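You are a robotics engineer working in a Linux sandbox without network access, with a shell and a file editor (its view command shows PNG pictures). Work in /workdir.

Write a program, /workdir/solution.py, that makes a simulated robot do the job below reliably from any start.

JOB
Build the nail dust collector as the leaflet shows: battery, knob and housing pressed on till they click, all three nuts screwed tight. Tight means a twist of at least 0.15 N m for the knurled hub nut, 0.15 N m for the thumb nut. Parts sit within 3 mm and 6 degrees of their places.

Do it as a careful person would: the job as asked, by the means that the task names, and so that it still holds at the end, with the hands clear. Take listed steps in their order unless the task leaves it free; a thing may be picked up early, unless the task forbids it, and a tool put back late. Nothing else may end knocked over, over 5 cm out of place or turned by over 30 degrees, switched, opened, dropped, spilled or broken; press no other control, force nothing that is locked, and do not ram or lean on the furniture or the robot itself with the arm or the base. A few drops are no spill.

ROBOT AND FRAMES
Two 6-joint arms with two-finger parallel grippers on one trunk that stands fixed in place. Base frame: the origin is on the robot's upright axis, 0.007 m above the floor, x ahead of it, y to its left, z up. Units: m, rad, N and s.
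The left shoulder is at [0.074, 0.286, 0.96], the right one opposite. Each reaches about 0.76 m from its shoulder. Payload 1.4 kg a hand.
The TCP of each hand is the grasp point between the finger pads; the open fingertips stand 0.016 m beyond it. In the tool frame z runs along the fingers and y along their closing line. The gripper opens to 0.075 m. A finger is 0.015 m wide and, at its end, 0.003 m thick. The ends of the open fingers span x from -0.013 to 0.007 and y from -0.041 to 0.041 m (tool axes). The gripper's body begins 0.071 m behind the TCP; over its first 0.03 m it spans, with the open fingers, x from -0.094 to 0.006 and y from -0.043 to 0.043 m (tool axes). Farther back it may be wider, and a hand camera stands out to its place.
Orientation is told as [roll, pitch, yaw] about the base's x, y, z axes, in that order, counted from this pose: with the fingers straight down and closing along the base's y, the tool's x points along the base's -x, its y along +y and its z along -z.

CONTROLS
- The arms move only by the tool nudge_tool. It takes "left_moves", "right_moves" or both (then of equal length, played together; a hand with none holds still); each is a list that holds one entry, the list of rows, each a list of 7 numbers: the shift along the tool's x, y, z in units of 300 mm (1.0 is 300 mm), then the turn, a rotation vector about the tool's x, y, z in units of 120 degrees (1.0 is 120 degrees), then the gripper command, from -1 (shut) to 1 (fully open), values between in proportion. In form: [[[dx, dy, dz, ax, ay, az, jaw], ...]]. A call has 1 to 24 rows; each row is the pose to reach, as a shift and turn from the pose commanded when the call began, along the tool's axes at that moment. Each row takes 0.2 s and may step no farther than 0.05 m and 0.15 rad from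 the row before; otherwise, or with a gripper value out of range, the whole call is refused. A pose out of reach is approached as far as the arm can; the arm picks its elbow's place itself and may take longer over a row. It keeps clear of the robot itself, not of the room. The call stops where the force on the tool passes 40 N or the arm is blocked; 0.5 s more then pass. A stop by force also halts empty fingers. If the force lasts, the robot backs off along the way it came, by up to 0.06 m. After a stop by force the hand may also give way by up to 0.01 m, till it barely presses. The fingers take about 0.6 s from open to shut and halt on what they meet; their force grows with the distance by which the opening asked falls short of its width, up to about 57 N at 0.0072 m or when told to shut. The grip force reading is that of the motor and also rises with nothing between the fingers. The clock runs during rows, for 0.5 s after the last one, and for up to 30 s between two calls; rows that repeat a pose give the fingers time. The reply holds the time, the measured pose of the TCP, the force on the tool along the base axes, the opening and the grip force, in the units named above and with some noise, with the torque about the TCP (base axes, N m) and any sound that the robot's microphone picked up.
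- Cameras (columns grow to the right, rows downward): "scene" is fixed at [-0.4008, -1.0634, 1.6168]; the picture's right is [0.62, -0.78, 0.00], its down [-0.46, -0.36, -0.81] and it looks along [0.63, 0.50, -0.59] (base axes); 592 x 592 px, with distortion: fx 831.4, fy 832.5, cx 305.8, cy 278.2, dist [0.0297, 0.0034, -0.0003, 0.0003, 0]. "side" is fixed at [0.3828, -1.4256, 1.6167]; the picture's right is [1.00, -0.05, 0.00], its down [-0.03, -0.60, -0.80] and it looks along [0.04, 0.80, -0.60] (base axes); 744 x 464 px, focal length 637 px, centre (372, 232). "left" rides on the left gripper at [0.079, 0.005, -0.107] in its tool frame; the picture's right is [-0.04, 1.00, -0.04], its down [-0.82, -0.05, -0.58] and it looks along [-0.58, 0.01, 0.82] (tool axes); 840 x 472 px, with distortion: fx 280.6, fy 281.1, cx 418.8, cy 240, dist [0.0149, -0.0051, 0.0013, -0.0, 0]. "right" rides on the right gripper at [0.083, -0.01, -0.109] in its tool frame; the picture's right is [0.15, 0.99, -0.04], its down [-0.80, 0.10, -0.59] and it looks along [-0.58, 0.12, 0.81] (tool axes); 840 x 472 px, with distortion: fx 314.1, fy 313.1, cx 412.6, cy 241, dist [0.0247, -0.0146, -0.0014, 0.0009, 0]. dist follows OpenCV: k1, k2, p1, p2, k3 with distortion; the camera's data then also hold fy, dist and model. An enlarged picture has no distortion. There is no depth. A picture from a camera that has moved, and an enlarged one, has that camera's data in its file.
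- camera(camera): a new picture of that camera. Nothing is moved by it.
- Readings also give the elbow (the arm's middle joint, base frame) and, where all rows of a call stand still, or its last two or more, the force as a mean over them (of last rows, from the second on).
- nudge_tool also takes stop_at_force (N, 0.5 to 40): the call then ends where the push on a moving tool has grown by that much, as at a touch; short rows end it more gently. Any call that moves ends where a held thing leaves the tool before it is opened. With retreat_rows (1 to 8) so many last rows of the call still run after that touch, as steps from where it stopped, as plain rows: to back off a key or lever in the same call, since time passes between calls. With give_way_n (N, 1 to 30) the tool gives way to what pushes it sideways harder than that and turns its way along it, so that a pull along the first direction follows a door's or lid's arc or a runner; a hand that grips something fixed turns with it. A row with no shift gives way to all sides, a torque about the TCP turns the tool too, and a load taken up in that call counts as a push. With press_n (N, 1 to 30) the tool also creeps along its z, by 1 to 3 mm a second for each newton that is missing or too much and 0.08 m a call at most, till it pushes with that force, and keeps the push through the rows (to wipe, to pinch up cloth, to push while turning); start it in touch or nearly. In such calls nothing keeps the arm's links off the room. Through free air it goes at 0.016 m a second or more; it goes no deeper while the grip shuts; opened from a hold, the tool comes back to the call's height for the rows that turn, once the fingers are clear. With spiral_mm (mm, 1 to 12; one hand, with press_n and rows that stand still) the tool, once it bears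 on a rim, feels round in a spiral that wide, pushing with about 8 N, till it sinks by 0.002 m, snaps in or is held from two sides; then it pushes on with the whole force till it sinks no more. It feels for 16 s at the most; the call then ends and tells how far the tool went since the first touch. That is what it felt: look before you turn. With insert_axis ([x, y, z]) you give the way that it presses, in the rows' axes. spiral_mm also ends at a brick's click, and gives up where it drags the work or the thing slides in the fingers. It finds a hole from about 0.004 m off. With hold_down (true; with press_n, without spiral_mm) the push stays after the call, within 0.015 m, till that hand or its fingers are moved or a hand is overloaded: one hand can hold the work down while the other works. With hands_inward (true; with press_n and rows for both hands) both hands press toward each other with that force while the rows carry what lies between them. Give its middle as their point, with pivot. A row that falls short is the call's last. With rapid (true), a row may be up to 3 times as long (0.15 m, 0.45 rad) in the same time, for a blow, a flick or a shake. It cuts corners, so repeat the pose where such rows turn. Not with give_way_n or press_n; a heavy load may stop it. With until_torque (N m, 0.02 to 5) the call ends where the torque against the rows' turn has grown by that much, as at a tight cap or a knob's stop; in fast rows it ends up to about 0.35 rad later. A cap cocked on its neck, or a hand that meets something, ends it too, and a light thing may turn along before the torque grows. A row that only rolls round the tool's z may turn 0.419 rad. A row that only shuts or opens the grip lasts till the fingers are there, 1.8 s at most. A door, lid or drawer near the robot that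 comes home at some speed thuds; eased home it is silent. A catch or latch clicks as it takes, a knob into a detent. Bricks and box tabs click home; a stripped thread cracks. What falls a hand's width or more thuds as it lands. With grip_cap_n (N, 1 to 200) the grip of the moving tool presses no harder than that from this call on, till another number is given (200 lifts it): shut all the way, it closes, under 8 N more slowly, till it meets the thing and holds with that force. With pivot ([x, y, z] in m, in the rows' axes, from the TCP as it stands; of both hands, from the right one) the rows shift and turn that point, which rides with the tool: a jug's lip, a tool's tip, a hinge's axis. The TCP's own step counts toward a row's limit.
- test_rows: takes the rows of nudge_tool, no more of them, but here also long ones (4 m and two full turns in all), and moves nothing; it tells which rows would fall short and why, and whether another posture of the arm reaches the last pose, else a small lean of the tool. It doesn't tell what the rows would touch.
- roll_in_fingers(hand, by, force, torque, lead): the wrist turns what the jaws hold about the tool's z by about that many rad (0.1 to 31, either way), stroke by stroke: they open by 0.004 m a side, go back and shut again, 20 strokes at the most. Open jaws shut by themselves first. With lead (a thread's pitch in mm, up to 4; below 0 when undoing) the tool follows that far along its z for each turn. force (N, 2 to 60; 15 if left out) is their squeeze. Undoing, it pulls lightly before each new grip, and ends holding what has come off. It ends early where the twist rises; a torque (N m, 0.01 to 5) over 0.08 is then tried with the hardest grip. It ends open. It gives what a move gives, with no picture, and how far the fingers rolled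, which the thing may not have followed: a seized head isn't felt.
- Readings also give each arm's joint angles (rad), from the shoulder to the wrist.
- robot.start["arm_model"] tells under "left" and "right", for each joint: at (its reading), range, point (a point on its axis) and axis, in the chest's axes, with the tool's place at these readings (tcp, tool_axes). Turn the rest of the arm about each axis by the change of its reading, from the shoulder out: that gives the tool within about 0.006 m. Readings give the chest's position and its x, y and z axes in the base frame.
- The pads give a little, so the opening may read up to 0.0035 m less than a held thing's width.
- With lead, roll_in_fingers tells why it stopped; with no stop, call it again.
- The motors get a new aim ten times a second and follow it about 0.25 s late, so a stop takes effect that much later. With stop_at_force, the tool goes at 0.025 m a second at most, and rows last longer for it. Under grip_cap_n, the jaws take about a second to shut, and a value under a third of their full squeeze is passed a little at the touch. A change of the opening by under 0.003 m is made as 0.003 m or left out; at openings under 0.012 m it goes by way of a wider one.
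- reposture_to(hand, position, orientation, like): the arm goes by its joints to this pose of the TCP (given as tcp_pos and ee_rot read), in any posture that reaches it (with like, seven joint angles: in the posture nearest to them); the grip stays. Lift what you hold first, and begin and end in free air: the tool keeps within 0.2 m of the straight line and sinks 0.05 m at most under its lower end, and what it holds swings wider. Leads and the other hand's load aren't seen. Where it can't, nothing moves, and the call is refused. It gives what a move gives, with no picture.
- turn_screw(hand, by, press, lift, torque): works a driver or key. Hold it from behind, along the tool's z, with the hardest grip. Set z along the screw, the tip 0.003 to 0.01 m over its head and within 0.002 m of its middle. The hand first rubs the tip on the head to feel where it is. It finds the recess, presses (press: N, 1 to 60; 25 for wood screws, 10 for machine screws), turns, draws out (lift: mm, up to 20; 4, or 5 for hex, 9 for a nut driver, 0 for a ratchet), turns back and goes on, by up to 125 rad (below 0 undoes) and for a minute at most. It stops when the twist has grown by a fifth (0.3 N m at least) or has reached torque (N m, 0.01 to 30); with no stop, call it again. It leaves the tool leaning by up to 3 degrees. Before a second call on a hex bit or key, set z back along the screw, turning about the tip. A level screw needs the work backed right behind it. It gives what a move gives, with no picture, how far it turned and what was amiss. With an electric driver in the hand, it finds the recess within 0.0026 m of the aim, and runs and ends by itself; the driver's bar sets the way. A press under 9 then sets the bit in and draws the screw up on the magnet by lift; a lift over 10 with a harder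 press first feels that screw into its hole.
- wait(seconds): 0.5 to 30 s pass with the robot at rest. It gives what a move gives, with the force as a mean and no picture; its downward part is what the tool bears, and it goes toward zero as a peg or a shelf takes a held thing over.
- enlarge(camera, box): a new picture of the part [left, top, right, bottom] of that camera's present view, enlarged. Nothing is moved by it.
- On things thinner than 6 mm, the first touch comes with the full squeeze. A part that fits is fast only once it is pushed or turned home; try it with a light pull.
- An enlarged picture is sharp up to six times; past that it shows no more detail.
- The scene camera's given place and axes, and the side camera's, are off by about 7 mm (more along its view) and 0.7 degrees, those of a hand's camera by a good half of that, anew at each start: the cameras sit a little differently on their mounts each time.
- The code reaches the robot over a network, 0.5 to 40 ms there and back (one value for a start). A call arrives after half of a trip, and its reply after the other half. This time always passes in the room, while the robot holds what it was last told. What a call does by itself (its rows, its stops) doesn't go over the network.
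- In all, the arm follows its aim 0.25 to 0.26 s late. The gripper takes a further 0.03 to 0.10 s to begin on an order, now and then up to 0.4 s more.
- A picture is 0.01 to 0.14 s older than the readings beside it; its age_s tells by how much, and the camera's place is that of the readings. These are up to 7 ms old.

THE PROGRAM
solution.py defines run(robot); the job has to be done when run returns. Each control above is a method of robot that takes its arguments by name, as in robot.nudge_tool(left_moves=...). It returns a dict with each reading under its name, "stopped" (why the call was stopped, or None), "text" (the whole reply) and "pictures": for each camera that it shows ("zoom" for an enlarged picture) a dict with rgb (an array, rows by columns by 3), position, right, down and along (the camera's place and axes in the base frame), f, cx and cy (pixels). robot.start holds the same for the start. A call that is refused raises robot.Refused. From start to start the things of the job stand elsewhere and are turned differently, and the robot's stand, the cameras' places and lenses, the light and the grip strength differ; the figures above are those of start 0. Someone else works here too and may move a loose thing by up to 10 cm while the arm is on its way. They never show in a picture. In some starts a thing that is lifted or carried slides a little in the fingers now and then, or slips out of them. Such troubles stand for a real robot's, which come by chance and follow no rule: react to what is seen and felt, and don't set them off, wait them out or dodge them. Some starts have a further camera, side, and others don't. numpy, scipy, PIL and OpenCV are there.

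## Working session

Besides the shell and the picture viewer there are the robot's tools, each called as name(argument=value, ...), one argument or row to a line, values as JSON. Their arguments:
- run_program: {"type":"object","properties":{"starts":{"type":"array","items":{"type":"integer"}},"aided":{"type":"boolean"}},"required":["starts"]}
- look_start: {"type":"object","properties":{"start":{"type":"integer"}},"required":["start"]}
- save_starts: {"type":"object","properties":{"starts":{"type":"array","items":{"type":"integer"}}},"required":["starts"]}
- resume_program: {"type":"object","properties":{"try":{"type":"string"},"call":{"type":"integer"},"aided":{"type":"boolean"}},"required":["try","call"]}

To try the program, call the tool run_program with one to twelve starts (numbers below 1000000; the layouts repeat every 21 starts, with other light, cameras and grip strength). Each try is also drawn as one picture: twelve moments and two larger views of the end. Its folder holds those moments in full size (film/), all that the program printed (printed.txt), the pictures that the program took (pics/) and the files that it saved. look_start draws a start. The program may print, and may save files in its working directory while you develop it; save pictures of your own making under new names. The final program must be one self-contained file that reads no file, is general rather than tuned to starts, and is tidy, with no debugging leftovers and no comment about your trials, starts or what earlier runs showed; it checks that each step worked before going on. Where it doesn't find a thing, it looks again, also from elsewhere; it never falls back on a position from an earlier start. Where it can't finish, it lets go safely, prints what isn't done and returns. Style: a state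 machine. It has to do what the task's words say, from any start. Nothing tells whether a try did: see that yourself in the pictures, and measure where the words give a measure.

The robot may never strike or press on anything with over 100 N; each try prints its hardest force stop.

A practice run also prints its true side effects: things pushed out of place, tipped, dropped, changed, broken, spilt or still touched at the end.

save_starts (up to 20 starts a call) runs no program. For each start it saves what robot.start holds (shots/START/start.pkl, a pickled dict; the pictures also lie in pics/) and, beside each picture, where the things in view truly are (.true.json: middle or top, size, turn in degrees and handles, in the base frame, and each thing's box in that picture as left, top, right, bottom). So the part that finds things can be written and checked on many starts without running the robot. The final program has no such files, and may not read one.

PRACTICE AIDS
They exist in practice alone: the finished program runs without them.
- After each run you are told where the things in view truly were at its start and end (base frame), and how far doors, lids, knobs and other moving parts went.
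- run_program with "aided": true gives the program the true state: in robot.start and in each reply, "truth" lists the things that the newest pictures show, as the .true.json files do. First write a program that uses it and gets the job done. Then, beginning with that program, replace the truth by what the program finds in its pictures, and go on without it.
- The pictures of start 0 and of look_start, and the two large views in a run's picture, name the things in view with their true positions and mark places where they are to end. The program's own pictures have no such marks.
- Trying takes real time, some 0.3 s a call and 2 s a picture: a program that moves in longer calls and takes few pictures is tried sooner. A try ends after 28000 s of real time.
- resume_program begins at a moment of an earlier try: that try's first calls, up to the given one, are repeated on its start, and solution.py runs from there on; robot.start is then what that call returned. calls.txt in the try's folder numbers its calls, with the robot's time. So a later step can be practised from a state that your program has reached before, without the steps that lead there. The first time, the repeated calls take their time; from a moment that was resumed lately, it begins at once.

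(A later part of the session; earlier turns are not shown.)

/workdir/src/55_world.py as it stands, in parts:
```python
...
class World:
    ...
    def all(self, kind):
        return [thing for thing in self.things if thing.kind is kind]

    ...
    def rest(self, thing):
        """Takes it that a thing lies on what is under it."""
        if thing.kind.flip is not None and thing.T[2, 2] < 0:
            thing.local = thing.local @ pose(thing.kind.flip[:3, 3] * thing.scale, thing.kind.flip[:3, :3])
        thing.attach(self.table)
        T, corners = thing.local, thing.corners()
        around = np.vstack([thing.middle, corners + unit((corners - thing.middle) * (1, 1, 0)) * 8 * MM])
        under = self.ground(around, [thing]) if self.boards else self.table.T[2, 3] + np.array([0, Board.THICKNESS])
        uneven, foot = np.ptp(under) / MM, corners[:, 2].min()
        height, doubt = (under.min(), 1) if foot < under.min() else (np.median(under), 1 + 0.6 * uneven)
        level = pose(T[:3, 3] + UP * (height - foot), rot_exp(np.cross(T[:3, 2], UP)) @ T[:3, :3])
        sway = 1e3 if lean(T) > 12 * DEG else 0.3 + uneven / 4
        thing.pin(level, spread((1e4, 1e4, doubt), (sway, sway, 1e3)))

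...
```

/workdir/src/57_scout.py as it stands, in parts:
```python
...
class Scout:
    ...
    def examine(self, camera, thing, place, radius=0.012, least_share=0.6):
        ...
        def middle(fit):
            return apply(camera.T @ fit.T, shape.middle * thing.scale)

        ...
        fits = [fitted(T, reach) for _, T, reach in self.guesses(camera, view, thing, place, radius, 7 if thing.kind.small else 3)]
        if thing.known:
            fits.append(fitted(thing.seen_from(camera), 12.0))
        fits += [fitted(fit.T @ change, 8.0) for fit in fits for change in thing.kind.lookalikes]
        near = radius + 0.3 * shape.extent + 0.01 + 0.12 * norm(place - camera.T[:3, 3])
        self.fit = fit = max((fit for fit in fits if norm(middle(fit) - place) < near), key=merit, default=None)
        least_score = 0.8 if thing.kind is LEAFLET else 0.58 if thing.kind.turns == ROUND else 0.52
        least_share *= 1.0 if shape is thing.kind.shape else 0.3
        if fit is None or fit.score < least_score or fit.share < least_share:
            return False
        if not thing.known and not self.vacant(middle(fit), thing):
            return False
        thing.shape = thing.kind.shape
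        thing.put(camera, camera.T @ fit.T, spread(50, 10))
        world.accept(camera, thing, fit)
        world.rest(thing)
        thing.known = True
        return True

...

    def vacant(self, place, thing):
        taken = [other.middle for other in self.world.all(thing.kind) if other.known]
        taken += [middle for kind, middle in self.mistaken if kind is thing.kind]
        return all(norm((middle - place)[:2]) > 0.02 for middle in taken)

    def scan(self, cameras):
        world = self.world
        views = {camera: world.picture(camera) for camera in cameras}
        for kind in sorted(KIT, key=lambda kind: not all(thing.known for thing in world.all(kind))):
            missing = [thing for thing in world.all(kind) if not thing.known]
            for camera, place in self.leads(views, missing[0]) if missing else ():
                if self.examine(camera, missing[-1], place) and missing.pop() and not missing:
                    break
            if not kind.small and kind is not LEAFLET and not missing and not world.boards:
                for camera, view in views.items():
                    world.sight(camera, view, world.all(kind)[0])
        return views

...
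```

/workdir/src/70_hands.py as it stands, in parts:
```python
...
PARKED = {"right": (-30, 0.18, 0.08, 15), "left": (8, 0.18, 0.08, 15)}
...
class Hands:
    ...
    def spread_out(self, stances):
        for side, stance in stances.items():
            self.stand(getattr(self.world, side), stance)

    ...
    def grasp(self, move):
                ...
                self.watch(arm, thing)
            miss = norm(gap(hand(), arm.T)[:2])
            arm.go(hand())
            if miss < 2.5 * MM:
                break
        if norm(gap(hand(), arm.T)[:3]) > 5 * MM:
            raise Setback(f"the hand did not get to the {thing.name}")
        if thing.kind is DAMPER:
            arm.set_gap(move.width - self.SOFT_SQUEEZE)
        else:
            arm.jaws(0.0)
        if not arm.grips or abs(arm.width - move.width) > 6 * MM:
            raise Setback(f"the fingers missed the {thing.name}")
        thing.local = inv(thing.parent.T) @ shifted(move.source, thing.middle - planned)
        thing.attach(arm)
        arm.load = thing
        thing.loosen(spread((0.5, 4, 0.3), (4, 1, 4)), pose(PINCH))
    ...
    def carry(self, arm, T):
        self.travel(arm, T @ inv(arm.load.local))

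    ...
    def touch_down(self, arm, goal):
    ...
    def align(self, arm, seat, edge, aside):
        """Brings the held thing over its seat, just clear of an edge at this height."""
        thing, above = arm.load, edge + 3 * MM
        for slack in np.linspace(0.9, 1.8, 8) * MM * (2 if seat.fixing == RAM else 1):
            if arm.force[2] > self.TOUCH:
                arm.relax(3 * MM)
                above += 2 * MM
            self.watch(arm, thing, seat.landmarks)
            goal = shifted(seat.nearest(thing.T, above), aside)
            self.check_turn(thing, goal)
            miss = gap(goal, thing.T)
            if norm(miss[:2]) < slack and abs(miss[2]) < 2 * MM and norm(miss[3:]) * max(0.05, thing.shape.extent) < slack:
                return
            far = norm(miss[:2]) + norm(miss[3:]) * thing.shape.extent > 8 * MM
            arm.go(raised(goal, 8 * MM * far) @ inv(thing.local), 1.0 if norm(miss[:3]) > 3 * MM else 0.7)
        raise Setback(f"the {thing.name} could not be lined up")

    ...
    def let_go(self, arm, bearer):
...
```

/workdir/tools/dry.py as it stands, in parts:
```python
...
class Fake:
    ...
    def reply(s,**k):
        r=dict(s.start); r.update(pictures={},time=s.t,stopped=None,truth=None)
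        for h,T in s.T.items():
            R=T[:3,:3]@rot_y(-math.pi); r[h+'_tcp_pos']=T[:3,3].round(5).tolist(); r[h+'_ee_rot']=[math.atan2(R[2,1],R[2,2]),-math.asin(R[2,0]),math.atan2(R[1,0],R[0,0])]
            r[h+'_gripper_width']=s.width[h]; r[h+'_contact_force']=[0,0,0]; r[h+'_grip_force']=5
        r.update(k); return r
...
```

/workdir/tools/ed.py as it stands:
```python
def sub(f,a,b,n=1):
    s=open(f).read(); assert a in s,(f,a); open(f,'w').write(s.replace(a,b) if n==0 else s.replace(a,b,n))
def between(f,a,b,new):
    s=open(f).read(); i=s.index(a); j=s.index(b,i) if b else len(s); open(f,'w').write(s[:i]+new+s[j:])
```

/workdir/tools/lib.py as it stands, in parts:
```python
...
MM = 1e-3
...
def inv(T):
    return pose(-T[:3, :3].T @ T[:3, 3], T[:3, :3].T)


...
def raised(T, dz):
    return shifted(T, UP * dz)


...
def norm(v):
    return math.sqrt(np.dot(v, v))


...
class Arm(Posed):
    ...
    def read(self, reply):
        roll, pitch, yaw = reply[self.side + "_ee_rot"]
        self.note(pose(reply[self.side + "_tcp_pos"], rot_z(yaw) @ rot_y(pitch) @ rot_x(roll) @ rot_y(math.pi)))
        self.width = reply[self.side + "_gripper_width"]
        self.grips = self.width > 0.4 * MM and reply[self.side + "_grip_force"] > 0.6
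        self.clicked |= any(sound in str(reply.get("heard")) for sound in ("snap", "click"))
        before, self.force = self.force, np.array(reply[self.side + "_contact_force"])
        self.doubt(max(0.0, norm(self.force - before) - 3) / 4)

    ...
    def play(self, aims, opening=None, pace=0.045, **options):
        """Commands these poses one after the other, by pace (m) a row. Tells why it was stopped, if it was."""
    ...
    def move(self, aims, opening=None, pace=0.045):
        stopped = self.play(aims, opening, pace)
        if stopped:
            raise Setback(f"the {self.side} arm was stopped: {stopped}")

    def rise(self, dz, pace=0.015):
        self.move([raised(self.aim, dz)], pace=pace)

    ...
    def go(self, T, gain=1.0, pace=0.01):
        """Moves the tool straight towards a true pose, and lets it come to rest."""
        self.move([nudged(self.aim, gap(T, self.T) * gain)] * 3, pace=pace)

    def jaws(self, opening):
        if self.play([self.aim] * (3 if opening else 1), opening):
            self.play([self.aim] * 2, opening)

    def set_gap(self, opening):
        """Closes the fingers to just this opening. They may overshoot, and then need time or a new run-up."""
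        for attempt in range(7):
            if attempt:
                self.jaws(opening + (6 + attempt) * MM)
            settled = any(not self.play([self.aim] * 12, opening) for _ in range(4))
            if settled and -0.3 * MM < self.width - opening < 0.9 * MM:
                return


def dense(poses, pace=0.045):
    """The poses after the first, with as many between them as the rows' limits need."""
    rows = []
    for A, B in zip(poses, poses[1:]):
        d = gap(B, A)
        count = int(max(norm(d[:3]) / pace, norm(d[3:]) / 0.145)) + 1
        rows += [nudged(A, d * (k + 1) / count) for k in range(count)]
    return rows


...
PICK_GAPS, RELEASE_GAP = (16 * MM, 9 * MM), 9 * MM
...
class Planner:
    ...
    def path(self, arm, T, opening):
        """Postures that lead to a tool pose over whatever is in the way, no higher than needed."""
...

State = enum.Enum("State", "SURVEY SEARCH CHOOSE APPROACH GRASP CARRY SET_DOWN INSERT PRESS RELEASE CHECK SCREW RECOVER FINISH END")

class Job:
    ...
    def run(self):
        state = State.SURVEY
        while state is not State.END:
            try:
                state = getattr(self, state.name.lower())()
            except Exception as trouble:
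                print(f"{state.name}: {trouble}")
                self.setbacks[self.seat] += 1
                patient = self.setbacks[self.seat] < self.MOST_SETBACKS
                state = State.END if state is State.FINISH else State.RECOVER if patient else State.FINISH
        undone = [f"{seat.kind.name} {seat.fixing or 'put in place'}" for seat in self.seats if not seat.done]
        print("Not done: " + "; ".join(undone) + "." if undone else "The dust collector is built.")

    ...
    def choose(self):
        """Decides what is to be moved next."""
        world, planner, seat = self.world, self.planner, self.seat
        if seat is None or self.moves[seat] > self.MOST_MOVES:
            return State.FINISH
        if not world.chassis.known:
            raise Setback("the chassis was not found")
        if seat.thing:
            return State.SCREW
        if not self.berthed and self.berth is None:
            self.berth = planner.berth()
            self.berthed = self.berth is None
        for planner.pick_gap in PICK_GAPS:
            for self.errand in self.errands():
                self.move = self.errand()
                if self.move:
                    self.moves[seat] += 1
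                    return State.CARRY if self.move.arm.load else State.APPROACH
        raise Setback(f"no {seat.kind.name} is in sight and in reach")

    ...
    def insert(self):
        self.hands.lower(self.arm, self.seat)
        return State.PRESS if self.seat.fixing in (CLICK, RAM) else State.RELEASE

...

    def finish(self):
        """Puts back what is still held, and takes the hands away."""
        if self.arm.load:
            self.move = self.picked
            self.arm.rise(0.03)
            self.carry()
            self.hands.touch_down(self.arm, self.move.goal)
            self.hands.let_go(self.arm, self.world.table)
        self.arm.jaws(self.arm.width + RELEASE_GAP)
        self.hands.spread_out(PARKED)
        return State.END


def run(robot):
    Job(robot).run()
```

```bash
cd /workdir && export OMP_NUM_THREADS=1 && python - <<'E'
import sys; sys.path.insert(0,'tools')
from ed import *
sub('src/55_world.py','if foot < under.min() else','if self.boards and foot < under.min() else')
between('src/57_scout.py','        if fit is None or fit.score < least_score','        thing.shape = thing.kind.shape','''        if fit is None or fit.score < least_score or fit.share < least_share or not self.vacant(middle(fit), thing):
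            return False
        if fit.score < 0.8 and any(kind is thing.kind and norm(spot - middle(fit)) < 0.025 for kind, spot in self.mistaken):
            return False
''')
between('src/57_scout.py','    def vacant','    def scan','''    def vacant(self, place, thing):
        return all(norm((other.middle - place)[:2]) > (0.01 if thing.known else 0.02)
                   for other in self.world.all(thing.kind) if other.known and other is not thing)

''')
between('src/45_motion.py','    def set_gap','\n\ndef dense','''    def pinch(self, opening):
        """Closes the fingers lightly on a soft thing, at about this opening. They may overshoot, and then need time or a new run-up."""
        for attempt in range(8):
            if attempt:
                self.jaws(opening + (6 + attempt) * MM)
            for _ in range(5):
                before = self.width
                if not self.play([self.aim] * 10, opening) and abs(self.width - before) < 0.15 * MM:
                    break
            if -0.3 * MM < self.width - opening < 0.9 * MM:
                if self.squeeze > 1.7:
                    return
                opening -= 0.15 * MM
''')
sub('src/45_motion.py','''        self.width = reply[self.side + "_gripper_width"]
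        self.grips = self.width > 0.4 * MM and reply[self.side + "_grip_force"] > 0.6
''','''        self.width, self.squeeze = reply[self.side + "_gripper_width"], reply[self.side + "_grip_force"]
        self.grips = self.width > 0.4 * MM and self.squeeze > 0.6
''')
sub('src/70_hands.py','arm.set_gap(','arm.pinch(')
sub('src/70_hands.py','''        thing, above = arm.load, edge + 3 * MM
''','''        thing, above, beside = arm.load, edge + 3 * MM, math.inf
''')
sub('src/70_hands.py','''            far = norm(miss[:2]) + norm(miss[3:]) * thing.shape.extent > 8 * MM
            arm.go(raised(goal, 8 * MM * far) @ inv(thing.local), 1.0 if norm(miss[:3]) > 3 * MM else 0.7)
''','''            lift = 2 * MM if norm(miss[:2]) > max(2 * MM, 0.8 * beside) else 0.0
            above, beside = above + lift, norm(miss[:2])
            if beside + norm(miss[3:]) * thing.shape.extent > 8 * MM:
                lift += 8 * MM
            arm.go(raised(goal, lift) @ inv(thing.local), 1.0 if norm(miss[:3]) > 3 * MM else 0.7)
''')
sub('src/70_hands.py','"""Brings the held thing over its seat, just clear of an edge at this height."""','"""Brings the held thing over its seat, just clear of an edge at this height, or higher if it gets no nearer there."""')
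sub('src/80_job.py','''State = enum.Enum("State", "SURVEY SEARCH CHOOSE APPROACH GRASP CARRY SET_DOWN INSERT PRESS RELEASE CHECK SCREW RECOVER FINISH END")''',
'''State = enum.Enum("State", "SURVEY SEARCH CHOOSE APPROACH GRASP CARRY SET_DOWN INSERT PRESS RELEASE CHECK SCREW "
                           "RECOVER GIVE_UP FINISH END")''')
sub('src/80_job.py','''                patient = self.setbacks[self.seat] < self.MOST_SETBACKS
                state = State.END if state is State.FINISH else State.RECOVER if patient else State.FINISH
''','''                if state in (State.GIVE_UP, State.FINISH):
                    state = State(state.value + 1)
                else:
                    state = State.RECOVER if self.setbacks[self.seat] < self.MOST_SETBACKS else State.GIVE_UP
''')
sub('src/80_job.py','''        if seat is None or self.moves[seat] > self.MOST_MOVES:
            return State.FINISH
''','''        if seat is None:
            return State.FINISH
        if self.moves[seat] > self.MOST_MOVES:
            return State.GIVE_UP
''')
between('src/80_job.py','    def finish(self)','\n\ndef run(robot)','''    def give_up(self):
        """Puts back what is still held."""
        if self.arm.load and self.arm.grips:
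            self.move = self.picked
            self.arm.rise(0.03)
            self.carry()
            self.hands.touch_down(self.arm, self.move.goal)
            self.hands.let_go(self.arm, self.world.table)
        return State.FINISH

    def finish(self):
        """Takes the hands away."""
        if not (self.arm.load and self.arm.grips):
            self.arm.load = None
            self.arm.jaws(self.arm.width + RELEASE_GAP)
        self.hands.spread_out(PARKED)
        return State.END
''')
E
grep -n 'set_gap\|finish\|FINISH' -r exp/dev.py tools/*.py dr sm | grep -v lib.py; sed -n 60,120p exp/dev.py; cat dr; cat sm
```

```text
exp/dev.py:69:            *(['scale %.3f cpu %.0f real %.0f' % (self.world.belief.scale, _time.process_time(), _time.time() - T0)] if name in ('choose', 'finish') else []))
def _(f, self, arm, thing, landmarks=(), **k):
    f(self, arm, thing, landmarks, **k)
    if landmarks and JOB.seat:
        d = inv(JOB.seat.nearest(thing.T)) @ thing.T; say('   fit', gap(thing.T, JOB.seat.nearest(thing.T)) * 1e3, 'lag', gap(arm.aim, arm.reading)[:3] * 1e3, 'F', arm.force)
def _state(name):
    @wrapm(Job, name)
    def _(f, self):
        m = self.move; s = self.seat
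        say('STATE', name, s and s.kind.name, *([m.thing.name, m.arm.side, 'cost %.1f' % m.cost, 'seat' if m.seat else m.goal[:2, 3] * 1e3, 'r %.2f' % distance_from(m.arm, m.thing.middle), 'tilt %.0f' % (math.acos(-m.hand[2, 2].clip(-1, 1)) / DEG), 'w %.0f' % (m.width * 1e3)] if name in ('approach', 'carry') else []),
            *(['scale %.3f cpu %.0f real %.0f' % (self.world.belief.scale, _time.process_time(), _time.time() - T0)] if name in ('choose', 'finish') else []))
        try: return f(self)
        except Setback as e: say('SETBACK', name, e); raise
        except Exception: say('SETBACK BUG', traceback.format_exc()); raise
for _s in State:
    if _s.name != 'END': _state(_s.name.lower())
def run(robot):
    global JOB
    JOB = Job(Recorder(robot))
    JOB.MOST_SETBACKS = 5
    try: JOB.run()
    except Quit: print('quit')
    say('END', sum(s.done for s in JOB.seats), len(JOB.seats))
SKIP, UPTO = 0, 15
@wrapm(Job, 'survey')
def _(f, self):
    r = f(self)
    for s in self.seats[:SKIP]: s.done = True
    return r
@wrapm(Job, 'choose')
def _(f, self):
    if UPTO < 15 and all(s.done for s in self.seats[:UPTO]): raise Quit
    return f(self)
cd /workdir; cat src/*.py > tools/lib.py; export OMP_NUM_THREADS=1; a=${1:-0}; b=${2:-20}; (python tools/dry.py $(seq $a 2 $b) > /tmp/a.txt 2>&1 &  python tools/dry.py $(seq $((a+1)) 2 $b) >/tmp/b.txt 2>&1; wait); cat /tmp/a.txt /tmp/b.txt | grep -v "is built" | uniq -c | cut -c6-170
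#!/usr/bin/env python3
"""sm RUN : one line of states per try, and the setbacks"""
import sys,glob,re
for d in sorted(glob.glob(f'/workdir/runs/{sys.argv[1]}*'),key=lambda d:int(re.findall(r'start(\d+)',d)[0])):
    L=open(d+'/my.txt').read().split('\n'); out=[]; S=[]; last=''
    for l in L:
        if 'STATE carry' in l: w=l.split(' cost')[0].split(); out.append(w[-2][:3]+w[-1][0].upper()+('' if ' seat ' in l else '~'))
        if 'SETBACK' in l: out.append('!'); S.append('   '+l[:150].replace('SETBACK ',''))
        if 'cpu' in l: last=l.split('scale')[1]
    st=int(re.findall(r'start(\d+)',d)[0])
    print(d.split('/')[-1],'L%d'%(st%21),L[-2][:40],last,' '.join(out))
    if S: print('\n'.join(S[:int(sys.argv[2]) if len(sys.argv)>2 else 5]))
```

```bash
cd /workdir && ./dr && ./b exp/dev.py
```

```text
 9 CHOOSE: no damper is in sight and in reach
 1 Not done: damper put in place; motor put in place; impeller put in place; hub nut screwed tight; housing put in place; grille used crosswise to press the housing 
 1 0 moves 7 sim 225 cpu 61 r 0.505->0.505 hits 0  battR dampL
 1 2 moves 18 sim 526 cpu 15 r 0.447->0.447 hits 0  battR housL grilR
 1 4 moves 19 sim 555 cpu 14 r 0.426->0.426 hits 0  battR dampL housL grilR
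 1 6 moves 21 sim 612 cpu 16 r 0.503->0.503 hits 0  battR dampL dampL impeL housL grilR
 1 8 moves 21 sim 611 cpu 19 r 0.398->0.398 hits 0  battR dampR motoL housL grilR nutR
 1 10 moves 25 sim 689 cpu 23 r 0.540->0.439 hits 6 (63, -0.2) motoR chasR filtR knobR battR dampL filtR grilR grilR nutR
 1 12 moves 19 sim 573 cpu 15 r 0.448->0.448 hits 0  battR dampL dampL grilR
 1 14 moves 23 sim 651 cpu 20 r 0.528->0.528 hits 26 (103, -3.3) battR dampL dampL impeR housL grilR grilR filtR
 1 16 moves 19 sim 566 cpu 14 r 0.436->0.436 hits 0  battR dampL housL grilR
 1 18 moves 19 sim 552 cpu 16 r 0.589->0.479 hits 1 (17, -0.1) knobR chasR battR grilR
 1 20 moves 22 sim 643 cpu 15 r 0.484->0.484 hits 0  battR dampL dampL dampL impeR housL grilR
 1 1 moves 25 sim 686 cpu 24 r 0.552->0.461 hits 1 (32, -0.1) motoR knobR chasR battR dampL dampL housL grilR grilR filtR
 1 3 moves 21 sim 618 cpu 26 r 0.471->0.471 hits 13 (151, -0.7) battR dampL housL dampL dampL grilR
 1 5 moves 19 sim 579 cpu 15 r 0.497->0.497 hits 1 (193, -0.1) battR dampL nutR grilR
 1 7 moves 23 sim 641 cpu 18 r 0.518->0.446 hits 1 (17, -0.4) nutR chasR battR dampL dampL impeL housL grilR
 1 9 moves 19 sim 582 cpu 15 r 0.526->0.526 hits 0  battR dampR dampL grilR
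 1 11 moves 21 sim 608 cpu 20 r 0.556->0.459 hits 0  chasR battR dampL grilR grilR nutR
 1 13 moves 18 sim 533 cpu 14 r 0.450->0.450 hits 0  battR housL grilR
 1 15 moves 17 sim 524 cpu 12 r 0.539->0.539 hits 16 (102, -1.8) battR grilR
 1 17 moves 23 sim 665 cpu 21 r 0.488->0.488 hits 0  battR dampL dampL dampL motoL impeR housL grilR
 1 19 moves 22 sim 619 cpu 18 r 0.457->0.457 hits 1 (339, -0.3) battR dampR dampL housL grilR grilR nutR
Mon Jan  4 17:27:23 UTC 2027
```

run_program(
  starts=[192,196,197,203,214,215,216,220,222,223,225,226],
  aided=true,
)

```text
start 192: the program ran to its end; ended at 1480 s after 1128 calls; force stops 0; side effects: none; picture: runs/024_start192/film.png
truly, at the start (base frame, m): collector chassis middle [0.487, -0.101, 0.761], turned -106.0 degrees; fan damper middle [0.406, 0.32, 0.754], turned 113.0 degrees; fan damper middle [0.646, 0.112, 0.746], turned 78.0 degrees; fan damper middle [0.426, 0.407, 0.745], turned -28.0 degrees; fan damper middle [0.365, 0.334, 0.754], turned -177.0 degrees; fan motor middle [0.379, 0.145, 0.771], turned 79.0 degrees; impeller middle [0.502, 0.082, 0.757], turned -161.0 degrees; pleated filter middle [0.326, -0.073, 0.752], turned -102.0 degrees; top grille middle [0.461, -0.5, 0.757], turned -65.0 degrees; battery pack middle [0.214, -0.383, 0.763], turned 168.0 degrees; speed knob middle [0.338, -0.35, 0.756], turned 81.0 degrees; knurled hub nut middle [0.387, -0.29, 0.754], turned -177.0 degrees; fan housing middle [0.579, 0.219, 0.791], turned 32.0 degrees; thumb nut middle [0.281, -0.55, 0.746], turned -38.0 degrees; thumb nut middle [0.373, -0.238, 0.755], turned -83.0 degrees; filter board middle [0.384, -0.36, 0.744], turned -102.0 degrees
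truly, at the end (base frame, m): collector chassis middle [0.487, -0.1, 0.761], turned -106.0 degrees; fan damper middle [0.469, -0.028, 0.757], turned 81.0 degrees; fan damper middle [0.521, -0.122, 0.757], turned 171.0 degrees; fan damper middle [0.448, -0.101, 0.757], turned -69.0 degrees; fan damper middle [0.542, -0.049, 0.757], turned 171.0 degrees; fan motor middle [0.495, -0.075, 0.784], turned 74.0 degrees; impeller middle [0.495, -0.075, 0.787], turned 163.0 degrees; pleated filter middle [0.495, -0.075, 0.824], turned -106.0 degrees; top grille middle [0.496, -0.074, 0.83], turned -106.0 degrees; battery pack middle [0.493, -0.169, 0.778], turned 74.0 degrees; speed knob middle [0.437, -0.152, 0.78], turned 125.0 degrees; knurled hub nut middle [0.495, -0.075, 0.802], turned -109.0 degrees; fan housing middle [0.495, -0.075, 0.794], turned 74.0 degrees; thumb nut middle [0.559, -0.093, 0.832], turned 93.0 degrees; thumb nut middle [0.43, -0.056, 0.832], turned 20.0 degrees; filter board middle [0.384, -0.36, 0.744], turned -102.0 degrees
CARRY: the right arm was stopped: stopped in row 5 (right hand): the held thing left the tool; the commanded pose is now the measured one
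CHECK: the thumb nut does not sit in its place
The dust collector is built.

start 196: the program ran to its end; ended at 1516 s after 1115 calls; force stops 0; side effects: none; picture: runs/024_start196/film.png
truly, at the start (base frame, m): collector chassis middle [0.562, -0.171, 0.757], turned -90.0 degrees; fan damper middle [0.355, -0.058, 0.742], turned -118.0 degrees; fan damper middle [0.357, 0.195, 0.742], turned 32.0 degrees; fan damper middle [0.379, 0.244, 0.75], turned -15.0 degrees; fan damper middle [0.351, -0.154, 0.742], turned -34.0 degrees; fan motor middle [0.457, 0.031, 0.767], turned 51.0 degrees; impeller middle [0.592, 0.026, 0.753], turned -120.0 degrees; pleated filter middle [0.601, -0.382, 0.757], turned 78.0 degrees; top grille middle [0.562, -0.567, 0.753], turned 81.0 degrees; battery pack middle [0.411, -0.061, 0.757], turned -112.0 degrees; speed knob middle [0.393, -0.245, 0.744], turned 106.0 degrees; knurled hub nut middle [0.449, -0.168, 0.742], turned 60.0 degrees; fan housing middle [0.555, 0.186, 0.787], turned -29.0 degrees; thumb nut middle [0.408, -0.453, 0.751], turned 34.0 degrees; thumb nut middle [0.526, -0.352, 0.751], turned 8.0 degrees; fan board middle [0.518, 0.117, 0.741], turned -91.0 degrees
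truly, at the end (base frame, m): collector chassis middle [0.491, -0.18, 0.757], turned -89.0 degrees; fan damper middle [0.527, -0.116, 0.753], turned -136.0 degrees; fan damper middle [0.454, -0.192, 0.753], turned 7.0 degrees; fan damper middle [0.528, -0.19, 0.753], turned -113.0 degrees; fan damper middle [0.453, -0.117, 0.753], turned 8.0 degrees; fan motor middle [0.49, -0.154, 0.78], turned 2.0 degrees; impeller middle [0.491, -0.154, 0.783], turned -164.0 degrees; pleated filter middle [0.491, -0.153, 0.819], turned 91.0 degrees; top grille middle [0.491, -0.154, 0.825], turned 92.0 degrees; battery pack middle [0.516, -0.242, 0.774], turned 91.0 degrees; speed knob middle [0.459, -0.243, 0.776], turned 107.0 degrees; knurled hub nut middle [0.49, -0.154, 0.797], turned -28.0 degrees; fan housing middle [0.49, -0.154, 0.79], turned -89.0 degrees; thumb nut middle [0.556, -0.152, 0.826], turned 17.0 degrees; thumb nut middle [0.425, -0.155, 0.826], turned -30.0 degrees; filter board middle [0.517, -0.468, 0.741], turned -96.0 degrees
INSERT: the right arm was stopped: stopped in row 4 (right hand): the held thing left the tool; the commanded pose is now the measured one
The dust collector is built.

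start 197: the program ran to its end; ended at 242 s after 237 calls; force stops 0; side effects: none; picture: runs/024_start197/film.png
truly, at the start (base frame, m): collector chassis middle [0.458, -0.297, 0.767], turned -100.0 degrees; fan damper middle [0.322, 0.093, 0.75], turned 139.0 degrees; fan damper middle [0.61, -0.04, 0.758], turned 45.0 degrees; fan damper middle [0.353, 0.03, 0.758], turned 175.0 degrees; fan damper middle [0.392, 0.068, 0.758], turned 107.0 degrees; fan motor middle [0.442, 0.207, 0.774], turned -111.0 degrees; impeller middle [0.5, -0.092, 0.762], turned -126.0 degrees; pleated filter middle [0.475, -0.52, 0.766], turned -17.0 degrees; top grille middle [0.455, -0.674, 0.762], turned 168.0 degrees; battery pack middle [0.274, -0.438, 0.77], turned 77.0 degrees; speed knob middle [0.344, -0.271, 0.753], turned 100.0 degrees; knurled hub nut middle [0.225, -0.571, 0.759], turned -25.0 degrees; fan housing middle [0.558, 0.064, 0.799], turned 77.0 degrees; thumb nut middle [0.339, -0.333, 0.751], turned -51.0 degrees; thumb nut middle [0.214, -0.644, 0.759], turned 88.0 degrees; fan board middle [0.488, 0.003, 0.749], turned -103.0 degrees
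truly, at the end (base frame, m): collector chassis middle [0.384, -0.374, 0.772], turned -121.0 degrees; fan damper middle [0.322, 0.093, 0.75], turned 139.0 degrees; fan damper middle [0.61, -0.04, 0.758], turned 45.0 degrees; fan damper middle [0.353, 0.03, 0.758], turned 175.0 degrees; fan damper middle [0.392, 0.068, 0.758], turned 107.0 degrees; fan motor middle [0.442, 0.207, 0.774], turned -111.0 degrees; impeller middle [0.5, -0.092, 0.762], turned -126.0 degrees; pleated filter middle [0.475, -0.52, 0.766], turned -17.0 degrees; top grille middle [0.455, -0.674, 0.762], turned 168.0 degrees; battery pack middle [0.371, -0.446, 0.796], turned 59.0 degrees; speed knob middle [0.318, -0.413, 0.795], turned 84.0 degrees; knurled hub nut middle [0.225, -0.571, 0.759], turned -25.0 degrees; fan housing middle [0.558, 0.064, 0.799], turned 77.0 degrees; thumb nut middle [0.311, -0.33, 0.751], turned -56.0 degrees; thumb nut middle [0.214, -0.644, 0.759], turned 88.0 degrees; filter board middle [0.366, -0.564, 0.749], turned -108.0 degrees
CHECK: the battery does not sit in its place
INSERT: the chassis is not where it was expected
INSERT: the chassis is not where it was expected
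INSERT: the chassis is not where it was expected
INSERT: the chassis is not where it was expected
Not done: battery pressed on till it clicks; damper put in place; damper put in place; damper put in place; damper put in place; motor put in place; impeller put in place; hub nut screwed tight; housing put in place; grille used crosswise to press the housing home; filter put in place; grille put in place; thumb nut screwed tight; thumb nut screwed tight.

start 203: the program ran to its end; ended at 130 s after 128 calls; force stops 0; side effects: none; picture: runs/024_start203/film.png
truly, at the start (base frame, m): collector chassis middle [0.578, -0.197, 0.769], turned -103.0 degrees; fan damper middle [0.556, 0.186, 0.76], turned -124.0 degrees; fan damper middle [0.493, 0.082, 0.76], turned -178.0 degrees; fan damper middle [0.403, 0.024, 0.752], turned 105.0 degrees; fan damper middle [0.448, 0.102, 0.76], turned -94.0 degrees; fan motor middle [0.454, -0.084, 0.775], turned -17.0 degrees; impeller middle [0.665, -0.013, 0.764], turned -132.0 degrees; pleated filter middle [0.607, -0.427, 0.768], turned -4.0 degrees; top grille middle [0.563, -0.583, 0.764], turned -179.0 degrees; battery pack middle [0.438, -0.302, 0.769], turned 84.0 degrees; speed knob middle [0.431, -0.2, 0.755], turned -107.0 degrees; knurled hub nut middle [0.457, -0.496, 0.761], turned 73.0 degrees; fan housing middle [0.694, 0.123, 0.8], turned -92.0 degrees; thumb nut middle [0.326, -0.537, 0.753], turned -4.0 degrees; thumb nut middle [0.362, -0.635, 0.753], turned 34.0 degrees; filter board middle [0.507, -0.466, 0.751], turned -96.0 degrees
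truly, at the end (base frame, m): collector chassis middle [0.578, -0.197, 0.769], turned -103.0 degrees; fan damper middle [0.556, 0.186, 0.76], turned -124.0 degrees; fan damper middle [0.493, 0.082, 0.76], turned -178.0 degrees; fan damper middle [0.403, 0.024, 0.752], turned 105.0 degrees; fan damper middle [0.448, 0.102, 0.76], turned -94.0 degrees; fan motor middle [0.454, -0.084, 0.775], turned -17.0 degrees; impeller middle [0.665, -0.013, 0.764], turned -132.0 degrees; pleated filter middle [0.607, -0.427, 0.768], turned -4.0 degrees; top grille middle [0.563, -0.583, 0.764], turned -179.0 degrees; battery pack middle [0.44, -0.303, 0.769], turned 84.0 degrees; speed knob middle [0.527, -0.255, 0.789], turned -95.0 degrees; knurled hub nut middle [0.457, -0.496, 0.761], turned 73.0 degrees; fan housing middle [0.694, 0.123, 0.8], turned -92.0 degrees; thumb nut middle [0.326, -0.537, 0.753], turned -4.0 degrees; thumb nut middle [0.362, -0.635, 0.753], turned 34.0 degrees; filter board middle [0.507, -0.466, 0.751], turned -96.0 degrees
GRASP: the battery is not where it was expected
SET_DOWN: the battery is not where it was expected
SET_DOWN: the battery is not where it was expected
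SET_DOWN: the battery is not where it was expected
SET_DOWN: the battery is not where it was expected
Not done: battery pressed on till it clicks; damper put in place; damper put in place; damper put in place; damper put in place; motor put in place; impeller put in place; hub nut screwed tight; housing put in place; grille used crosswise to press the housing home; filter put in place; grille put in place; thumb nut screwed tight; thumb nut screwed tight.

start 214: the program ran to its end; ended at 353 s after 377 calls; force stops 1, the hardest at 64 N; side effects: dust motor is still touched; picture: runs/024_start214/film.png
truly, at the start (base frame, m): collector chassis middle [0.467, -0.175, 0.754], turned -81.0 degrees; fan damper middle [0.348, -0.048, 0.748], turned -39.0 degrees; fan damper middle [0.272, 0.083, 0.748], turned -9.0 degrees; fan damper middle [0.321, 0.248, 0.739], turned 123.0 degrees; fan damper middle [0.28, -0.001, 0.748], turned 99.0 degrees; fan motor middle [0.305, -0.166, 0.756], turned -120.0 degrees; impeller middle [0.502, 0.01, 0.751], turned 10.0 degrees; pleated filter middle [0.524, -0.373, 0.754], turned 6.0 degrees; top grille middle [0.567, -0.52, 0.751], turned -70.0 degrees; battery pack middle [0.439, -0.394, 0.758], turned -72.0 degrees; speed knob middle [0.295, -0.464, 0.741], turned -3.0 degrees; knurled hub nut middle [0.363, -0.294, 0.74], turned 122.0 degrees; fan housing middle [0.508, 0.148, 0.784], turned 25.0 degrees; thumb nut middle [0.397, -0.666, 0.74], turned 132.0 degrees; thumb nut middle [0.528, -0.652, 0.74], turned 153.0 degrees; fan board middle [0.408, 0.078, 0.738], turned -82.0 degrees
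truly, at the end (base frame, m): collector chassis middle [0.467, -0.175, 0.754], turned -81.0 degrees; fan damper middle [0.421, -0.119, 0.75], turned -43.0 degrees; fan damper middle [0.433, -0.192, 0.75], turned -33.0 degrees; fan damper middle [0.505, -0.18, 0.75], turned 46.0 degrees; fan damper middle [0.493, -0.107, 0.75], turned 94.0 degrees; fan motor middle [0.311, -0.167, 0.756], turned -119.0 degrees; impeller middle [0.502, 0.01, 0.751], turned 10.0 degrees; pleated filter middle [0.524, -0.373, 0.754], turned 6.0 degrees; top grille middle [0.567, -0.52, 0.751], turned -70.0 degrees; battery pack middle [0.501, -0.234, 0.772], turned -81.0 degrees; speed knob middle [0.445, -0.243, 0.773], turned 37.0 degrees; knurled hub nut middle [0.363, -0.294, 0.74], turned 122.0 degrees; fan housing middle [0.508, 0.148, 0.784], turned 25.0 degrees; thumb nut middle [0.397, -0.666, 0.74], turned 132.0 degrees; thumb nut middle [0.528, -0.652, 0.74], turned 153.0 degrees; fan board middle [0.408, 0.078, 0.738], turned -82.0 degrees
GRASP: the motor has slipped out of the fingers
SET_DOWN: the motor is not where it was expected
SET_DOWN: the motor is not where it was expected
SET_DOWN: the motor is not where it was expected
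SET_DOWN: the motor is not where it was expected
GIVE_UP: the right arm was stopped: stopped in row 3 (right hand): the force on the tool passed its limit at 64 N (the readings are from after the stop); the commanded pose is now the measured one
Not done: motor put in place; impeller put in place; hub nut screwed tight; housing put in place; grille used crosswise to press the housing home; filter put in place; grille put in place; thumb nut screwed tight; thumb nut screwed tight.

start 215: the program ran to its end; ended at 1322 s after 1037 calls; force stops 0; side effects: none; picture: runs/024_start215/film.png
truly, at the start (base frame, m): collector chassis middle [0.502, -0.073, 0.767], turned -97.0 degrees; fan damper middle [0.324, 0.218, 0.752], turned 134.0 degrees; fan damper middle [0.537, 0.378, 0.752], turned 109.0 degrees; fan damper middle [0.377, 0.271, 0.76], turned 11.0 degrees; fan damper middle [0.401, -0.021, 0.752], turned 4.0 degrees; fan motor middle [0.39, 0.077, 0.777], turned -138.0 degrees; impeller middle [0.594, 0.112, 0.764], turned -43.0 degrees; pleated filter middle [0.564, -0.301, 0.767], turned 149.0 degrees; top grille middle [0.557, -0.461, 0.764], turned 44.0 degrees; battery pack middle [0.347, -0.451, 0.771], turned -127.0 degrees; speed knob middle [0.338, -0.391, 0.763], turned -123.0 degrees; knurled hub nut middle [0.625, -0.071, 0.752], turned -79.0 degrees; fan housing middle [0.536, 0.255, 0.798], turned -172.0 degrees; thumb nut middle [0.282, -0.526, 0.753], turned 160.0 degrees; thumb nut middle [0.423, -0.55, 0.753], turned -107.0 degrees; fan board middle [0.5, 0.204, 0.751], turned -96.0 degrees
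truly, at the end (base frame, m): collector chassis middle [0.503, -0.072, 0.767], turned -98.0 degrees; fan damper middle [0.55, -0.013, 0.763], turned 90.0 degrees; fan damper middle [0.54, -0.089, 0.763], turned -64.0 degrees; fan damper middle [0.463, -0.078, 0.763], turned -28.0 degrees; fan damper middle [0.474, -0.002, 0.763], turned 21.0 degrees; fan motor middle [0.507, -0.046, 0.791], turned -98.0 degrees; impeller middle [0.506, -0.046, 0.794], turned -106.0 degrees; pleated filter middle [0.507, -0.046, 0.831], turned -98.0 degrees; top grille middle [0.506, -0.045, 0.837], turned 82.0 degrees; battery pack middle [0.519, -0.14, 0.785], turned -98.0 degrees; speed knob middle [0.46, -0.132, 0.787], turned 172.0 degrees; knurled hub nut middle [0.507, -0.046, 0.809], turned 129.0 degrees; fan housing middle [0.506, -0.046, 0.801], turned 82.0 degrees; thumb nut middle [0.439, -0.037, 0.839], turned 162.0 degrees; thumb nut middle [0.574, -0.055, 0.839], turned -155.0 degrees; filter board middle [0.467, -0.345, 0.751], turned -108.0 degrees
GRASP: the damper is not where it was expected
The dust collector is built.

start 216: the program ran to its end; ended at 1363 s after 1140 calls; force stops 0; side effects: none; picture: runs/024_start216/film.png
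truly, at the start (base frame, m): collector chassis middle [0.532, -0.125, 0.77], turned -98.0 degrees; fan damper middle [0.38, 0.163, 0.755], turned 85.0 degrees; fan damper middle [0.384, -0.053, 0.755], turned -6.0 degrees; fan damper middle [0.374, 0.051, 0.755], turned -103.0 degrees; fan damper middle [0.521, 0.157, 0.762], turned 175.0 degrees; fan motor middle [0.525, 0.05, 0.779], turned -22.0 degrees; impeller middle [0.639, 0.056, 0.766], turned -129.0 degrees; pleated filter middle [0.59, -0.342, 0.769], turned 145.0 degrees; top grille middle [0.534, -0.486, 0.766], turned 111.0 degrees; battery pack middle [0.373, -0.342, 0.773], turned 171.0 degrees; speed knob middle [0.401, -0.121, 0.757], turned -21.0 degrees; knurled hub nut middle [0.405, -0.585, 0.755], turned 179.0 degrees; fan housing middle [0.684, 0.187, 0.799], turned -161.0 degrees; thumb nut middle [0.455, -0.37, 0.763], turned -72.0 degrees; thumb nut middle [0.428, -0.204, 0.756], turned -178.0 degrees; filter board middle [0.512, -0.393, 0.753], turned -94.0 degrees
truly, at the end (base frame, m): collector chassis middle [0.528, -0.122, 0.77], turned -95.0 degrees; fan damper middle [0.49, -0.13, 0.766], turned 46.0 degrees; fan damper middle [0.497, -0.055, 0.766], turned 17.0 degrees; fan damper middle [0.571, -0.062, 0.766], turned -120.0 degrees; fan damper middle [0.564, -0.137, 0.766], turned 92.0 degrees; fan motor middle [0.531, -0.096, 0.793], turned -5.0 degrees; impeller middle [0.531, -0.096, 0.796], turned -170.0 degrees; pleated filter middle [0.531, -0.096, 0.832], turned -95.0 degrees; top grille middle [0.531, -0.096, 0.838], turned 85.0 degrees; battery pack middle [0.546, -0.187, 0.787], turned 85.0 degrees; speed knob middle [0.489, -0.182, 0.789], turned -11.0 degrees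; fan housing middle [0.531, -0.096, 0.803], turned 85.0 degrees; thumb nut middle [0.596, -0.102, 0.84], turned -111.0 degrees; thumb nut middle [0.465, -0.09, 0.84], turned 144.0 degrees; filter board middle [0.512, -0.393, 0.753], turned -94.0 degrees; fan board middle [0.563, 0.141, 0.753], turned -98.0 degrees
APPROACH: the damper is not where it was expected
RELEASE: the chassis is not where it was expected
The dust collector is built.

start 220: the program ran to its end; ended at 1632 s after 1225 calls; force stops 0; side effects: none; picture: runs/024_start220/film.png
truly, at the start (base frame, m): collector chassis middle [0.561, -0.099, 0.769], turned -79.0 degrees; fan damper middle [0.35, 0.127, 0.761], turned 117.0 degrees; fan damper middle [0.317, 0.209, 0.761], turned 166.0 degrees; fan damper middle [0.393, 0.234, 0.761], turned -152.0 degrees; fan damper middle [0.453, 0.054, 0.761], turned -109.0 degrees; fan motor middle [0.431, -0.123, 0.77], turned 92.0 degrees; impeller middle [0.497, 0.108, 0.764], turned -131.0 degrees; pleated filter middle [0.572, -0.3, 0.768], turned 41.0 degrees; top grille middle [0.681, -0.494, 0.763], turned -7.0 degrees; battery pack middle [0.429, -0.287, 0.772], turned 20.0 degrees; speed knob middle [0.734, -0.324, 0.756], turned 129.0 degrees; knurled hub nut middle [0.451, -0.603, 0.754], turned -62.0 degrees; fan housing middle [0.506, 0.247, 0.798], turned 88.0 degrees; thumb nut middle [0.544, -0.516, 0.759], turned -85.0 degrees; thumb nut middle [0.491, -0.462, 0.762], turned -76.0 degrees; filter board middle [0.551, -0.365, 0.752], turned -79.0 degrees
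truly, at the end (base frame, m): collector chassis middle [0.458, -0.108, 0.769], turned -80.0 degrees; fan damper middle [0.485, -0.038, 0.765], turned 107.0 degrees; fan damper middle [0.422, -0.126, 0.765], turned 152.0 degrees; fan damper middle [0.498, -0.114, 0.765], turned 137.0 degrees; fan damper middle [0.41, -0.051, 0.765], turned -141.0 degrees; fan motor middle [0.454, -0.083, 0.792], turned 100.0 degrees; impeller middle [0.454, -0.083, 0.795], turned -170.0 degrees; pleated filter middle [0.454, -0.083, 0.832], turned 99.0 degrees; top grille middle [0.455, -0.082, 0.838], turned -81.0 degrees; battery pack middle [0.493, -0.168, 0.786], turned 100.0 degrees; speed knob middle [0.435, -0.178, 0.788], turned 151.0 degrees; knurled hub nut middle [0.454, -0.083, 0.81], turned -124.0 degrees; fan housing middle [0.454, -0.082, 0.802], turned 99.0 degrees; thumb nut middle [0.387, -0.093, 0.84], turned -114.0 degrees; thumb nut middle [0.52, -0.072, 0.84], turned -165.0 degrees; fan board middle [0.464, 0.163, 0.752], turned -75.0 degrees
The dust collector is built.

start 222: the program ran to its end; ended at 1343 s after 1035 calls; force stops 0; side effects: none; picture: runs/024_start222/film.png
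truly, at the start (base frame, m): collector chassis middle [0.507, -0.332, 0.764], turned -105.0 degrees; fan damper middle [0.578, 0.182, 0.748], turned 89.0 degrees; fan damper middle [0.38, -0.126, 0.756], turned 159.0 degrees; fan damper middle [0.505, 0.16, 0.748], turned 68.0 degrees; fan damper middle [0.635, -0.277, 0.748], turned 76.0 degrees; fan motor middle [0.48, -0.114, 0.774], turned -68.0 degrees; impeller middle [0.347, -0.322, 0.751], turned 152.0 degrees; pleated filter middle [0.485, -0.526, 0.763], turned -118.0 degrees; top grille middle [0.477, -0.698, 0.759], turned -53.0 degrees; battery pack middle [0.338, -0.439, 0.767], turned 87.0 degrees; speed knob middle [0.281, -0.753, 0.75], turned 86.0 degrees; knurled hub nut middle [0.302, -0.471, 0.756], turned -58.0 degrees; fan housing middle [0.561, 0.004, 0.795], turned -126.0 degrees; thumb nut middle [0.266, -0.405, 0.749], turned 59.0 degrees; thumb nut middle [0.225, -0.736, 0.749], turned -97.0 degrees; filter board middle [0.397, -0.586, 0.746], turned -108.0 degrees
truly, at the end (base frame, m): collector chassis middle [0.506, -0.332, 0.764], turned -105.0 degrees; fan damper middle [0.563, -0.277, 0.759], turned 146.0 degrees; fan damper middle [0.486, -0.257, 0.759], turned 65.0 degrees; fan motor middle [0.514, -0.305, 0.788], turned -15.0 degrees; impeller middle [0.514, -0.305, 0.791], turned 150.0 degrees; pleated filter middle [0.514, -0.305, 0.829], turned -105.0 degrees; top grille middle [0.513, -0.305, 0.836], turned 75.0 degrees; battery pack middle [0.513, -0.404, 0.782], turned 74.0 degrees; speed knob middle [0.454, -0.387, 0.784], turned 118.0 degrees; knurled hub nut middle [0.514, -0.305, 0.806], turned 80.0 degrees; fan housing middle [0.514, -0.305, 0.799], turned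 -105.0 degrees; thumb nut middle [0.446, -0.287, 0.838], turned -140.0 degrees; thumb nut middle [0.582, -0.324, 0.838], turned 163.0 degrees; filter board middle [0.397, -0.586, 0.746], turned -108.0 degrees
PRESS: no click was heard under the knob
PRESS: no click was heard under the knob
GRASP: the left arm was stopped: stopped in row 3 (left hand): the held thing left the tool; the commanded pose is now the measured one
The dust collector is built.

start 223: the program ran to its end; ended at 834 s after 720 calls; force stops 0; side effects: none; picture: runs/024_start223/film.png
truly, at the start (base frame, m): collector chassis middle [0.508, -0.253, 0.755], turned -107.0 degrees; fan damper middle [0.368, 0.06, 0.738], turned 116.0 degrees; fan damper middle [0.342, -0.009, 0.738], turned -50.0 degrees; fan damper middle [0.35, -0.184, 0.738], turned 46.0 degrees; fan damper middle [0.35, -0.224, 0.738], turned 171.0 degrees; fan motor middle [0.491, -0.029, 0.765], turned -114.0 degrees; impeller middle [0.605, -0.054, 0.75], turned 140.0 degrees; pleated filter middle [0.465, -0.452, 0.754], turned 92.0 degrees; top grille middle [0.517, -0.614, 0.75], turned 58.0 degrees; battery pack middle [0.37, -0.449, 0.758], turned -41.0 degrees; speed knob middle [0.293, -0.494, 0.749], turned -56.0 degrees; knurled hub nut middle [0.259, -0.508, 0.739], turned -141.0 degrees; fan housing middle [0.6, 0.081, 0.787], turned 77.0 degrees; thumb nut middle [0.381, -0.251, 0.739], turned 160.0 degrees; thumb nut middle [0.313, -0.578, 0.748], turned 22.0 degrees; filter board middle [0.425, -0.535, 0.737], turned -89.0 degrees
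truly, at the end (base frame, m): collector chassis middle [0.508, -0.252, 0.755], turned -107.0 degrees; fan damper middle [0.544, -0.276, 0.75], turned 80.0 degrees; fan damper middle [0.465, -0.253, 0.75], turned -85.0 degrees; fan damper middle [0.488, -0.174, 0.75], turned 63.0 degrees; fan damper middle [0.567, -0.197, 0.75], turned 172.0 degrees; fan motor middle [0.517, -0.225, 0.78], turned -107.0 degrees; impeller middle [0.517, -0.225, 0.784], turned 120.0 degrees; pleated filter middle [0.465, -0.452, 0.754], turned 92.0 degrees; top grille middle [0.517, -0.614, 0.75], turned 58.0 degrees; battery pack middle [0.513, -0.327, 0.773], turned 73.0 degrees; speed knob middle [0.452, -0.309, 0.776], turned -27.0 degrees; knurled hub nut middle [0.517, -0.225, 0.799], turned 168.0 degrees; fan housing middle [0.532, -0.138, 0.807], turned 80.0 degrees; thumb nut middle [0.381, -0.251, 0.739], turned 160.0 degrees; thumb nut middle [0.313, -0.578, 0.748], turned 22.0 degrees; filter board middle [0.425, -0.535, 0.737], turned -89.0 degrees
GRASP: the housing is not where it was expected
INSERT: the housing is not where it was expected
CARRY: the right arm was stopped: stopped in row 8 (right hand): the held thing left the tool; the commanded pose is now the measured one
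CHOOSE: no housing is in sight and in reach
CHOOSE: no housing is in sight and in reach
Not done: housing put in place; grille used crosswise to press the housing home; filter put in place; grille put in place; thumb nut screwed tight; thumb nut screwed tight.

start 225: the program ran to its end; ended at 1263 s after 1049 calls; force stops 0; side effects: none; picture: runs/024_start225/film.png
truly, at the start (base frame, m): collector chassis middle [0.5, 0.011, 0.755], turned -85.0 degrees; fan damper middle [0.268, 0.322, 0.74], turned -145.0 degrees; fan damper middle [0.293, 0.259, 0.74], turned 142.0 degrees; fan damper middle [0.37, 0.279, 0.747], turned 82.0 degrees; fan damper middle [0.335, -0.076, 0.74], turned 82.0 degrees; fan motor middle [0.333, 0.158, 0.765], turned 108.0 degrees; impeller middle [0.519, 0.174, 0.751], turned -44.0 degrees; pleated filter middle [0.521, -0.176, 0.754], turned 35.0 degrees; top grille middle [0.583, -0.322, 0.751], turned -163.0 degrees; battery pack middle [0.379, -0.02, 0.751], turned -165.0 degrees; speed knob middle [0.338, -0.251, 0.742], turned -120.0 degrees; knurled hub nut middle [0.362, -0.45, 0.74], turned 9.0 degrees; fan housing middle [0.509, 0.329, 0.785], turned -77.0 degrees; thumb nut middle [0.379, -0.321, 0.748], turned -85.0 degrees; thumb nut middle [0.332, -0.204, 0.74], turned 41.0 degrees; filter board middle [0.495, -0.248, 0.738], turned -88.0 degrees
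truly, at the end (base frame, m): collector chassis middle [0.502, 0.013, 0.755], turned -86.0 degrees; fan damper middle [0.542, 0.004, 0.751], turned -110.0 degrees; fan damper middle [0.464, -0.002, 0.751], turned 101.0 degrees; fan damper middle [0.535, 0.081, 0.751], turned 71.0 degrees; fan damper middle [0.458, 0.075, 0.751], turned 85.0 degrees; fan motor middle [0.5, 0.04, 0.779], turned 95.0 degrees; impeller middle [0.5, 0.039, 0.783], turned -56.0 degrees; pleated filter middle [0.5, 0.039, 0.82], turned 94.0 degrees; top grille middle [0.501, 0.04, 0.826], turned -85.0 degrees; battery pack middle [0.532, -0.051, 0.773], turned 95.0 degrees; speed knob middle [0.473, -0.056, 0.775], turned -85.0 degrees; knurled hub nut middle [0.5, 0.04, 0.797], turned 14.0 degrees; fan housing middle [0.5, 0.04, 0.79], turned -86.0 degrees; thumb nut middle [0.432, 0.034, 0.828], turned -74.0 degrees; thumb nut middle [0.569, 0.045, 0.828], turned -8.0 degrees; fan board middle [0.45, 0.275, 0.738], turned -90.0 degrees
The dust collector is built.

start 226: the program ran to its end; ended at 1425 s after 1060 calls; force stops 0; side effects: none; picture: runs/024_start226/film.png
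truly, at the start (base frame, m): collector chassis middle [0.495, -0.274, 0.76], turned -93.0 degrees; fan damper middle [0.585, -0.06, 0.751], turned 137.0 degrees; fan damper middle [0.436, 0.129, 0.751], turned -133.0 degrees; fan damper middle [0.551, 0.2, 0.743], turned -61.0 degrees; fan damper middle [0.623, -0.252, 0.743], turned -112.0 degrees; fan motor middle [0.348, -0.293, 0.761], turned -6.0 degrees; impeller middle [0.369, -0.147, 0.747], turned -97.0 degrees; pleated filter middle [0.486, -0.479, 0.759], turned 96.0 degrees; top grille middle [0.491, -0.643, 0.755], turned -12.0 degrees; battery pack middle [0.396, -0.458, 0.763], turned 155.0 degrees; speed knob middle [0.596, -0.529, 0.746], turned -9.0 degrees; knurled hub nut middle [0.27, -0.67, 0.744], turned 34.0 degrees; fan housing middle [0.627, 0.037, 0.79], turned -128.0 degrees; thumb nut middle [0.273, -0.516, 0.744], turned 28.0 degrees; thumb nut middle [0.38, -0.585, 0.752], turned 145.0 degrees; filter board middle [0.428, -0.559, 0.742], turned -90.0 degrees
truly, at the end (base frame, m): collector chassis middle [0.496, -0.274, 0.76], turned -94.0 degrees; fan damper middle [0.462, -0.204, 0.755], turned 105.0 degrees; fan damper middle [0.535, -0.288, 0.755], turned -133.0 degrees; fan motor middle [0.498, -0.246, 0.784], turned -3.0 degrees; impeller middle [0.499, -0.246, 0.787], turned -109.0 degrees; pleated filter middle [0.498, -0.246, 0.825], turned 86.0 degrees; top grille middle [0.499, -0.245, 0.832], turned 86.0 degrees; battery pack middle [0.517, -0.342, 0.777], turned -94.0 degrees; speed knob middle [0.456, -0.338, 0.78], turned 5.0 degrees; knurled hub nut middle [0.498, -0.246, 0.802], turned 122.0 degrees; fan housing middle [0.498, -0.246, 0.794], turned -94.0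 degrees; thumb nut middle [0.428, -0.241, 0.833], turned 115.0 degrees; thumb nut middle [0.568, -0.251, 0.833], turned -147.0 degrees; filter board middle [0.428, -0.559, 0.742], turned -90.0 degrees
APPROACH: the damper is not where it was expected
GRASP: the damper is not where it was expected
The dust collector is built.
```

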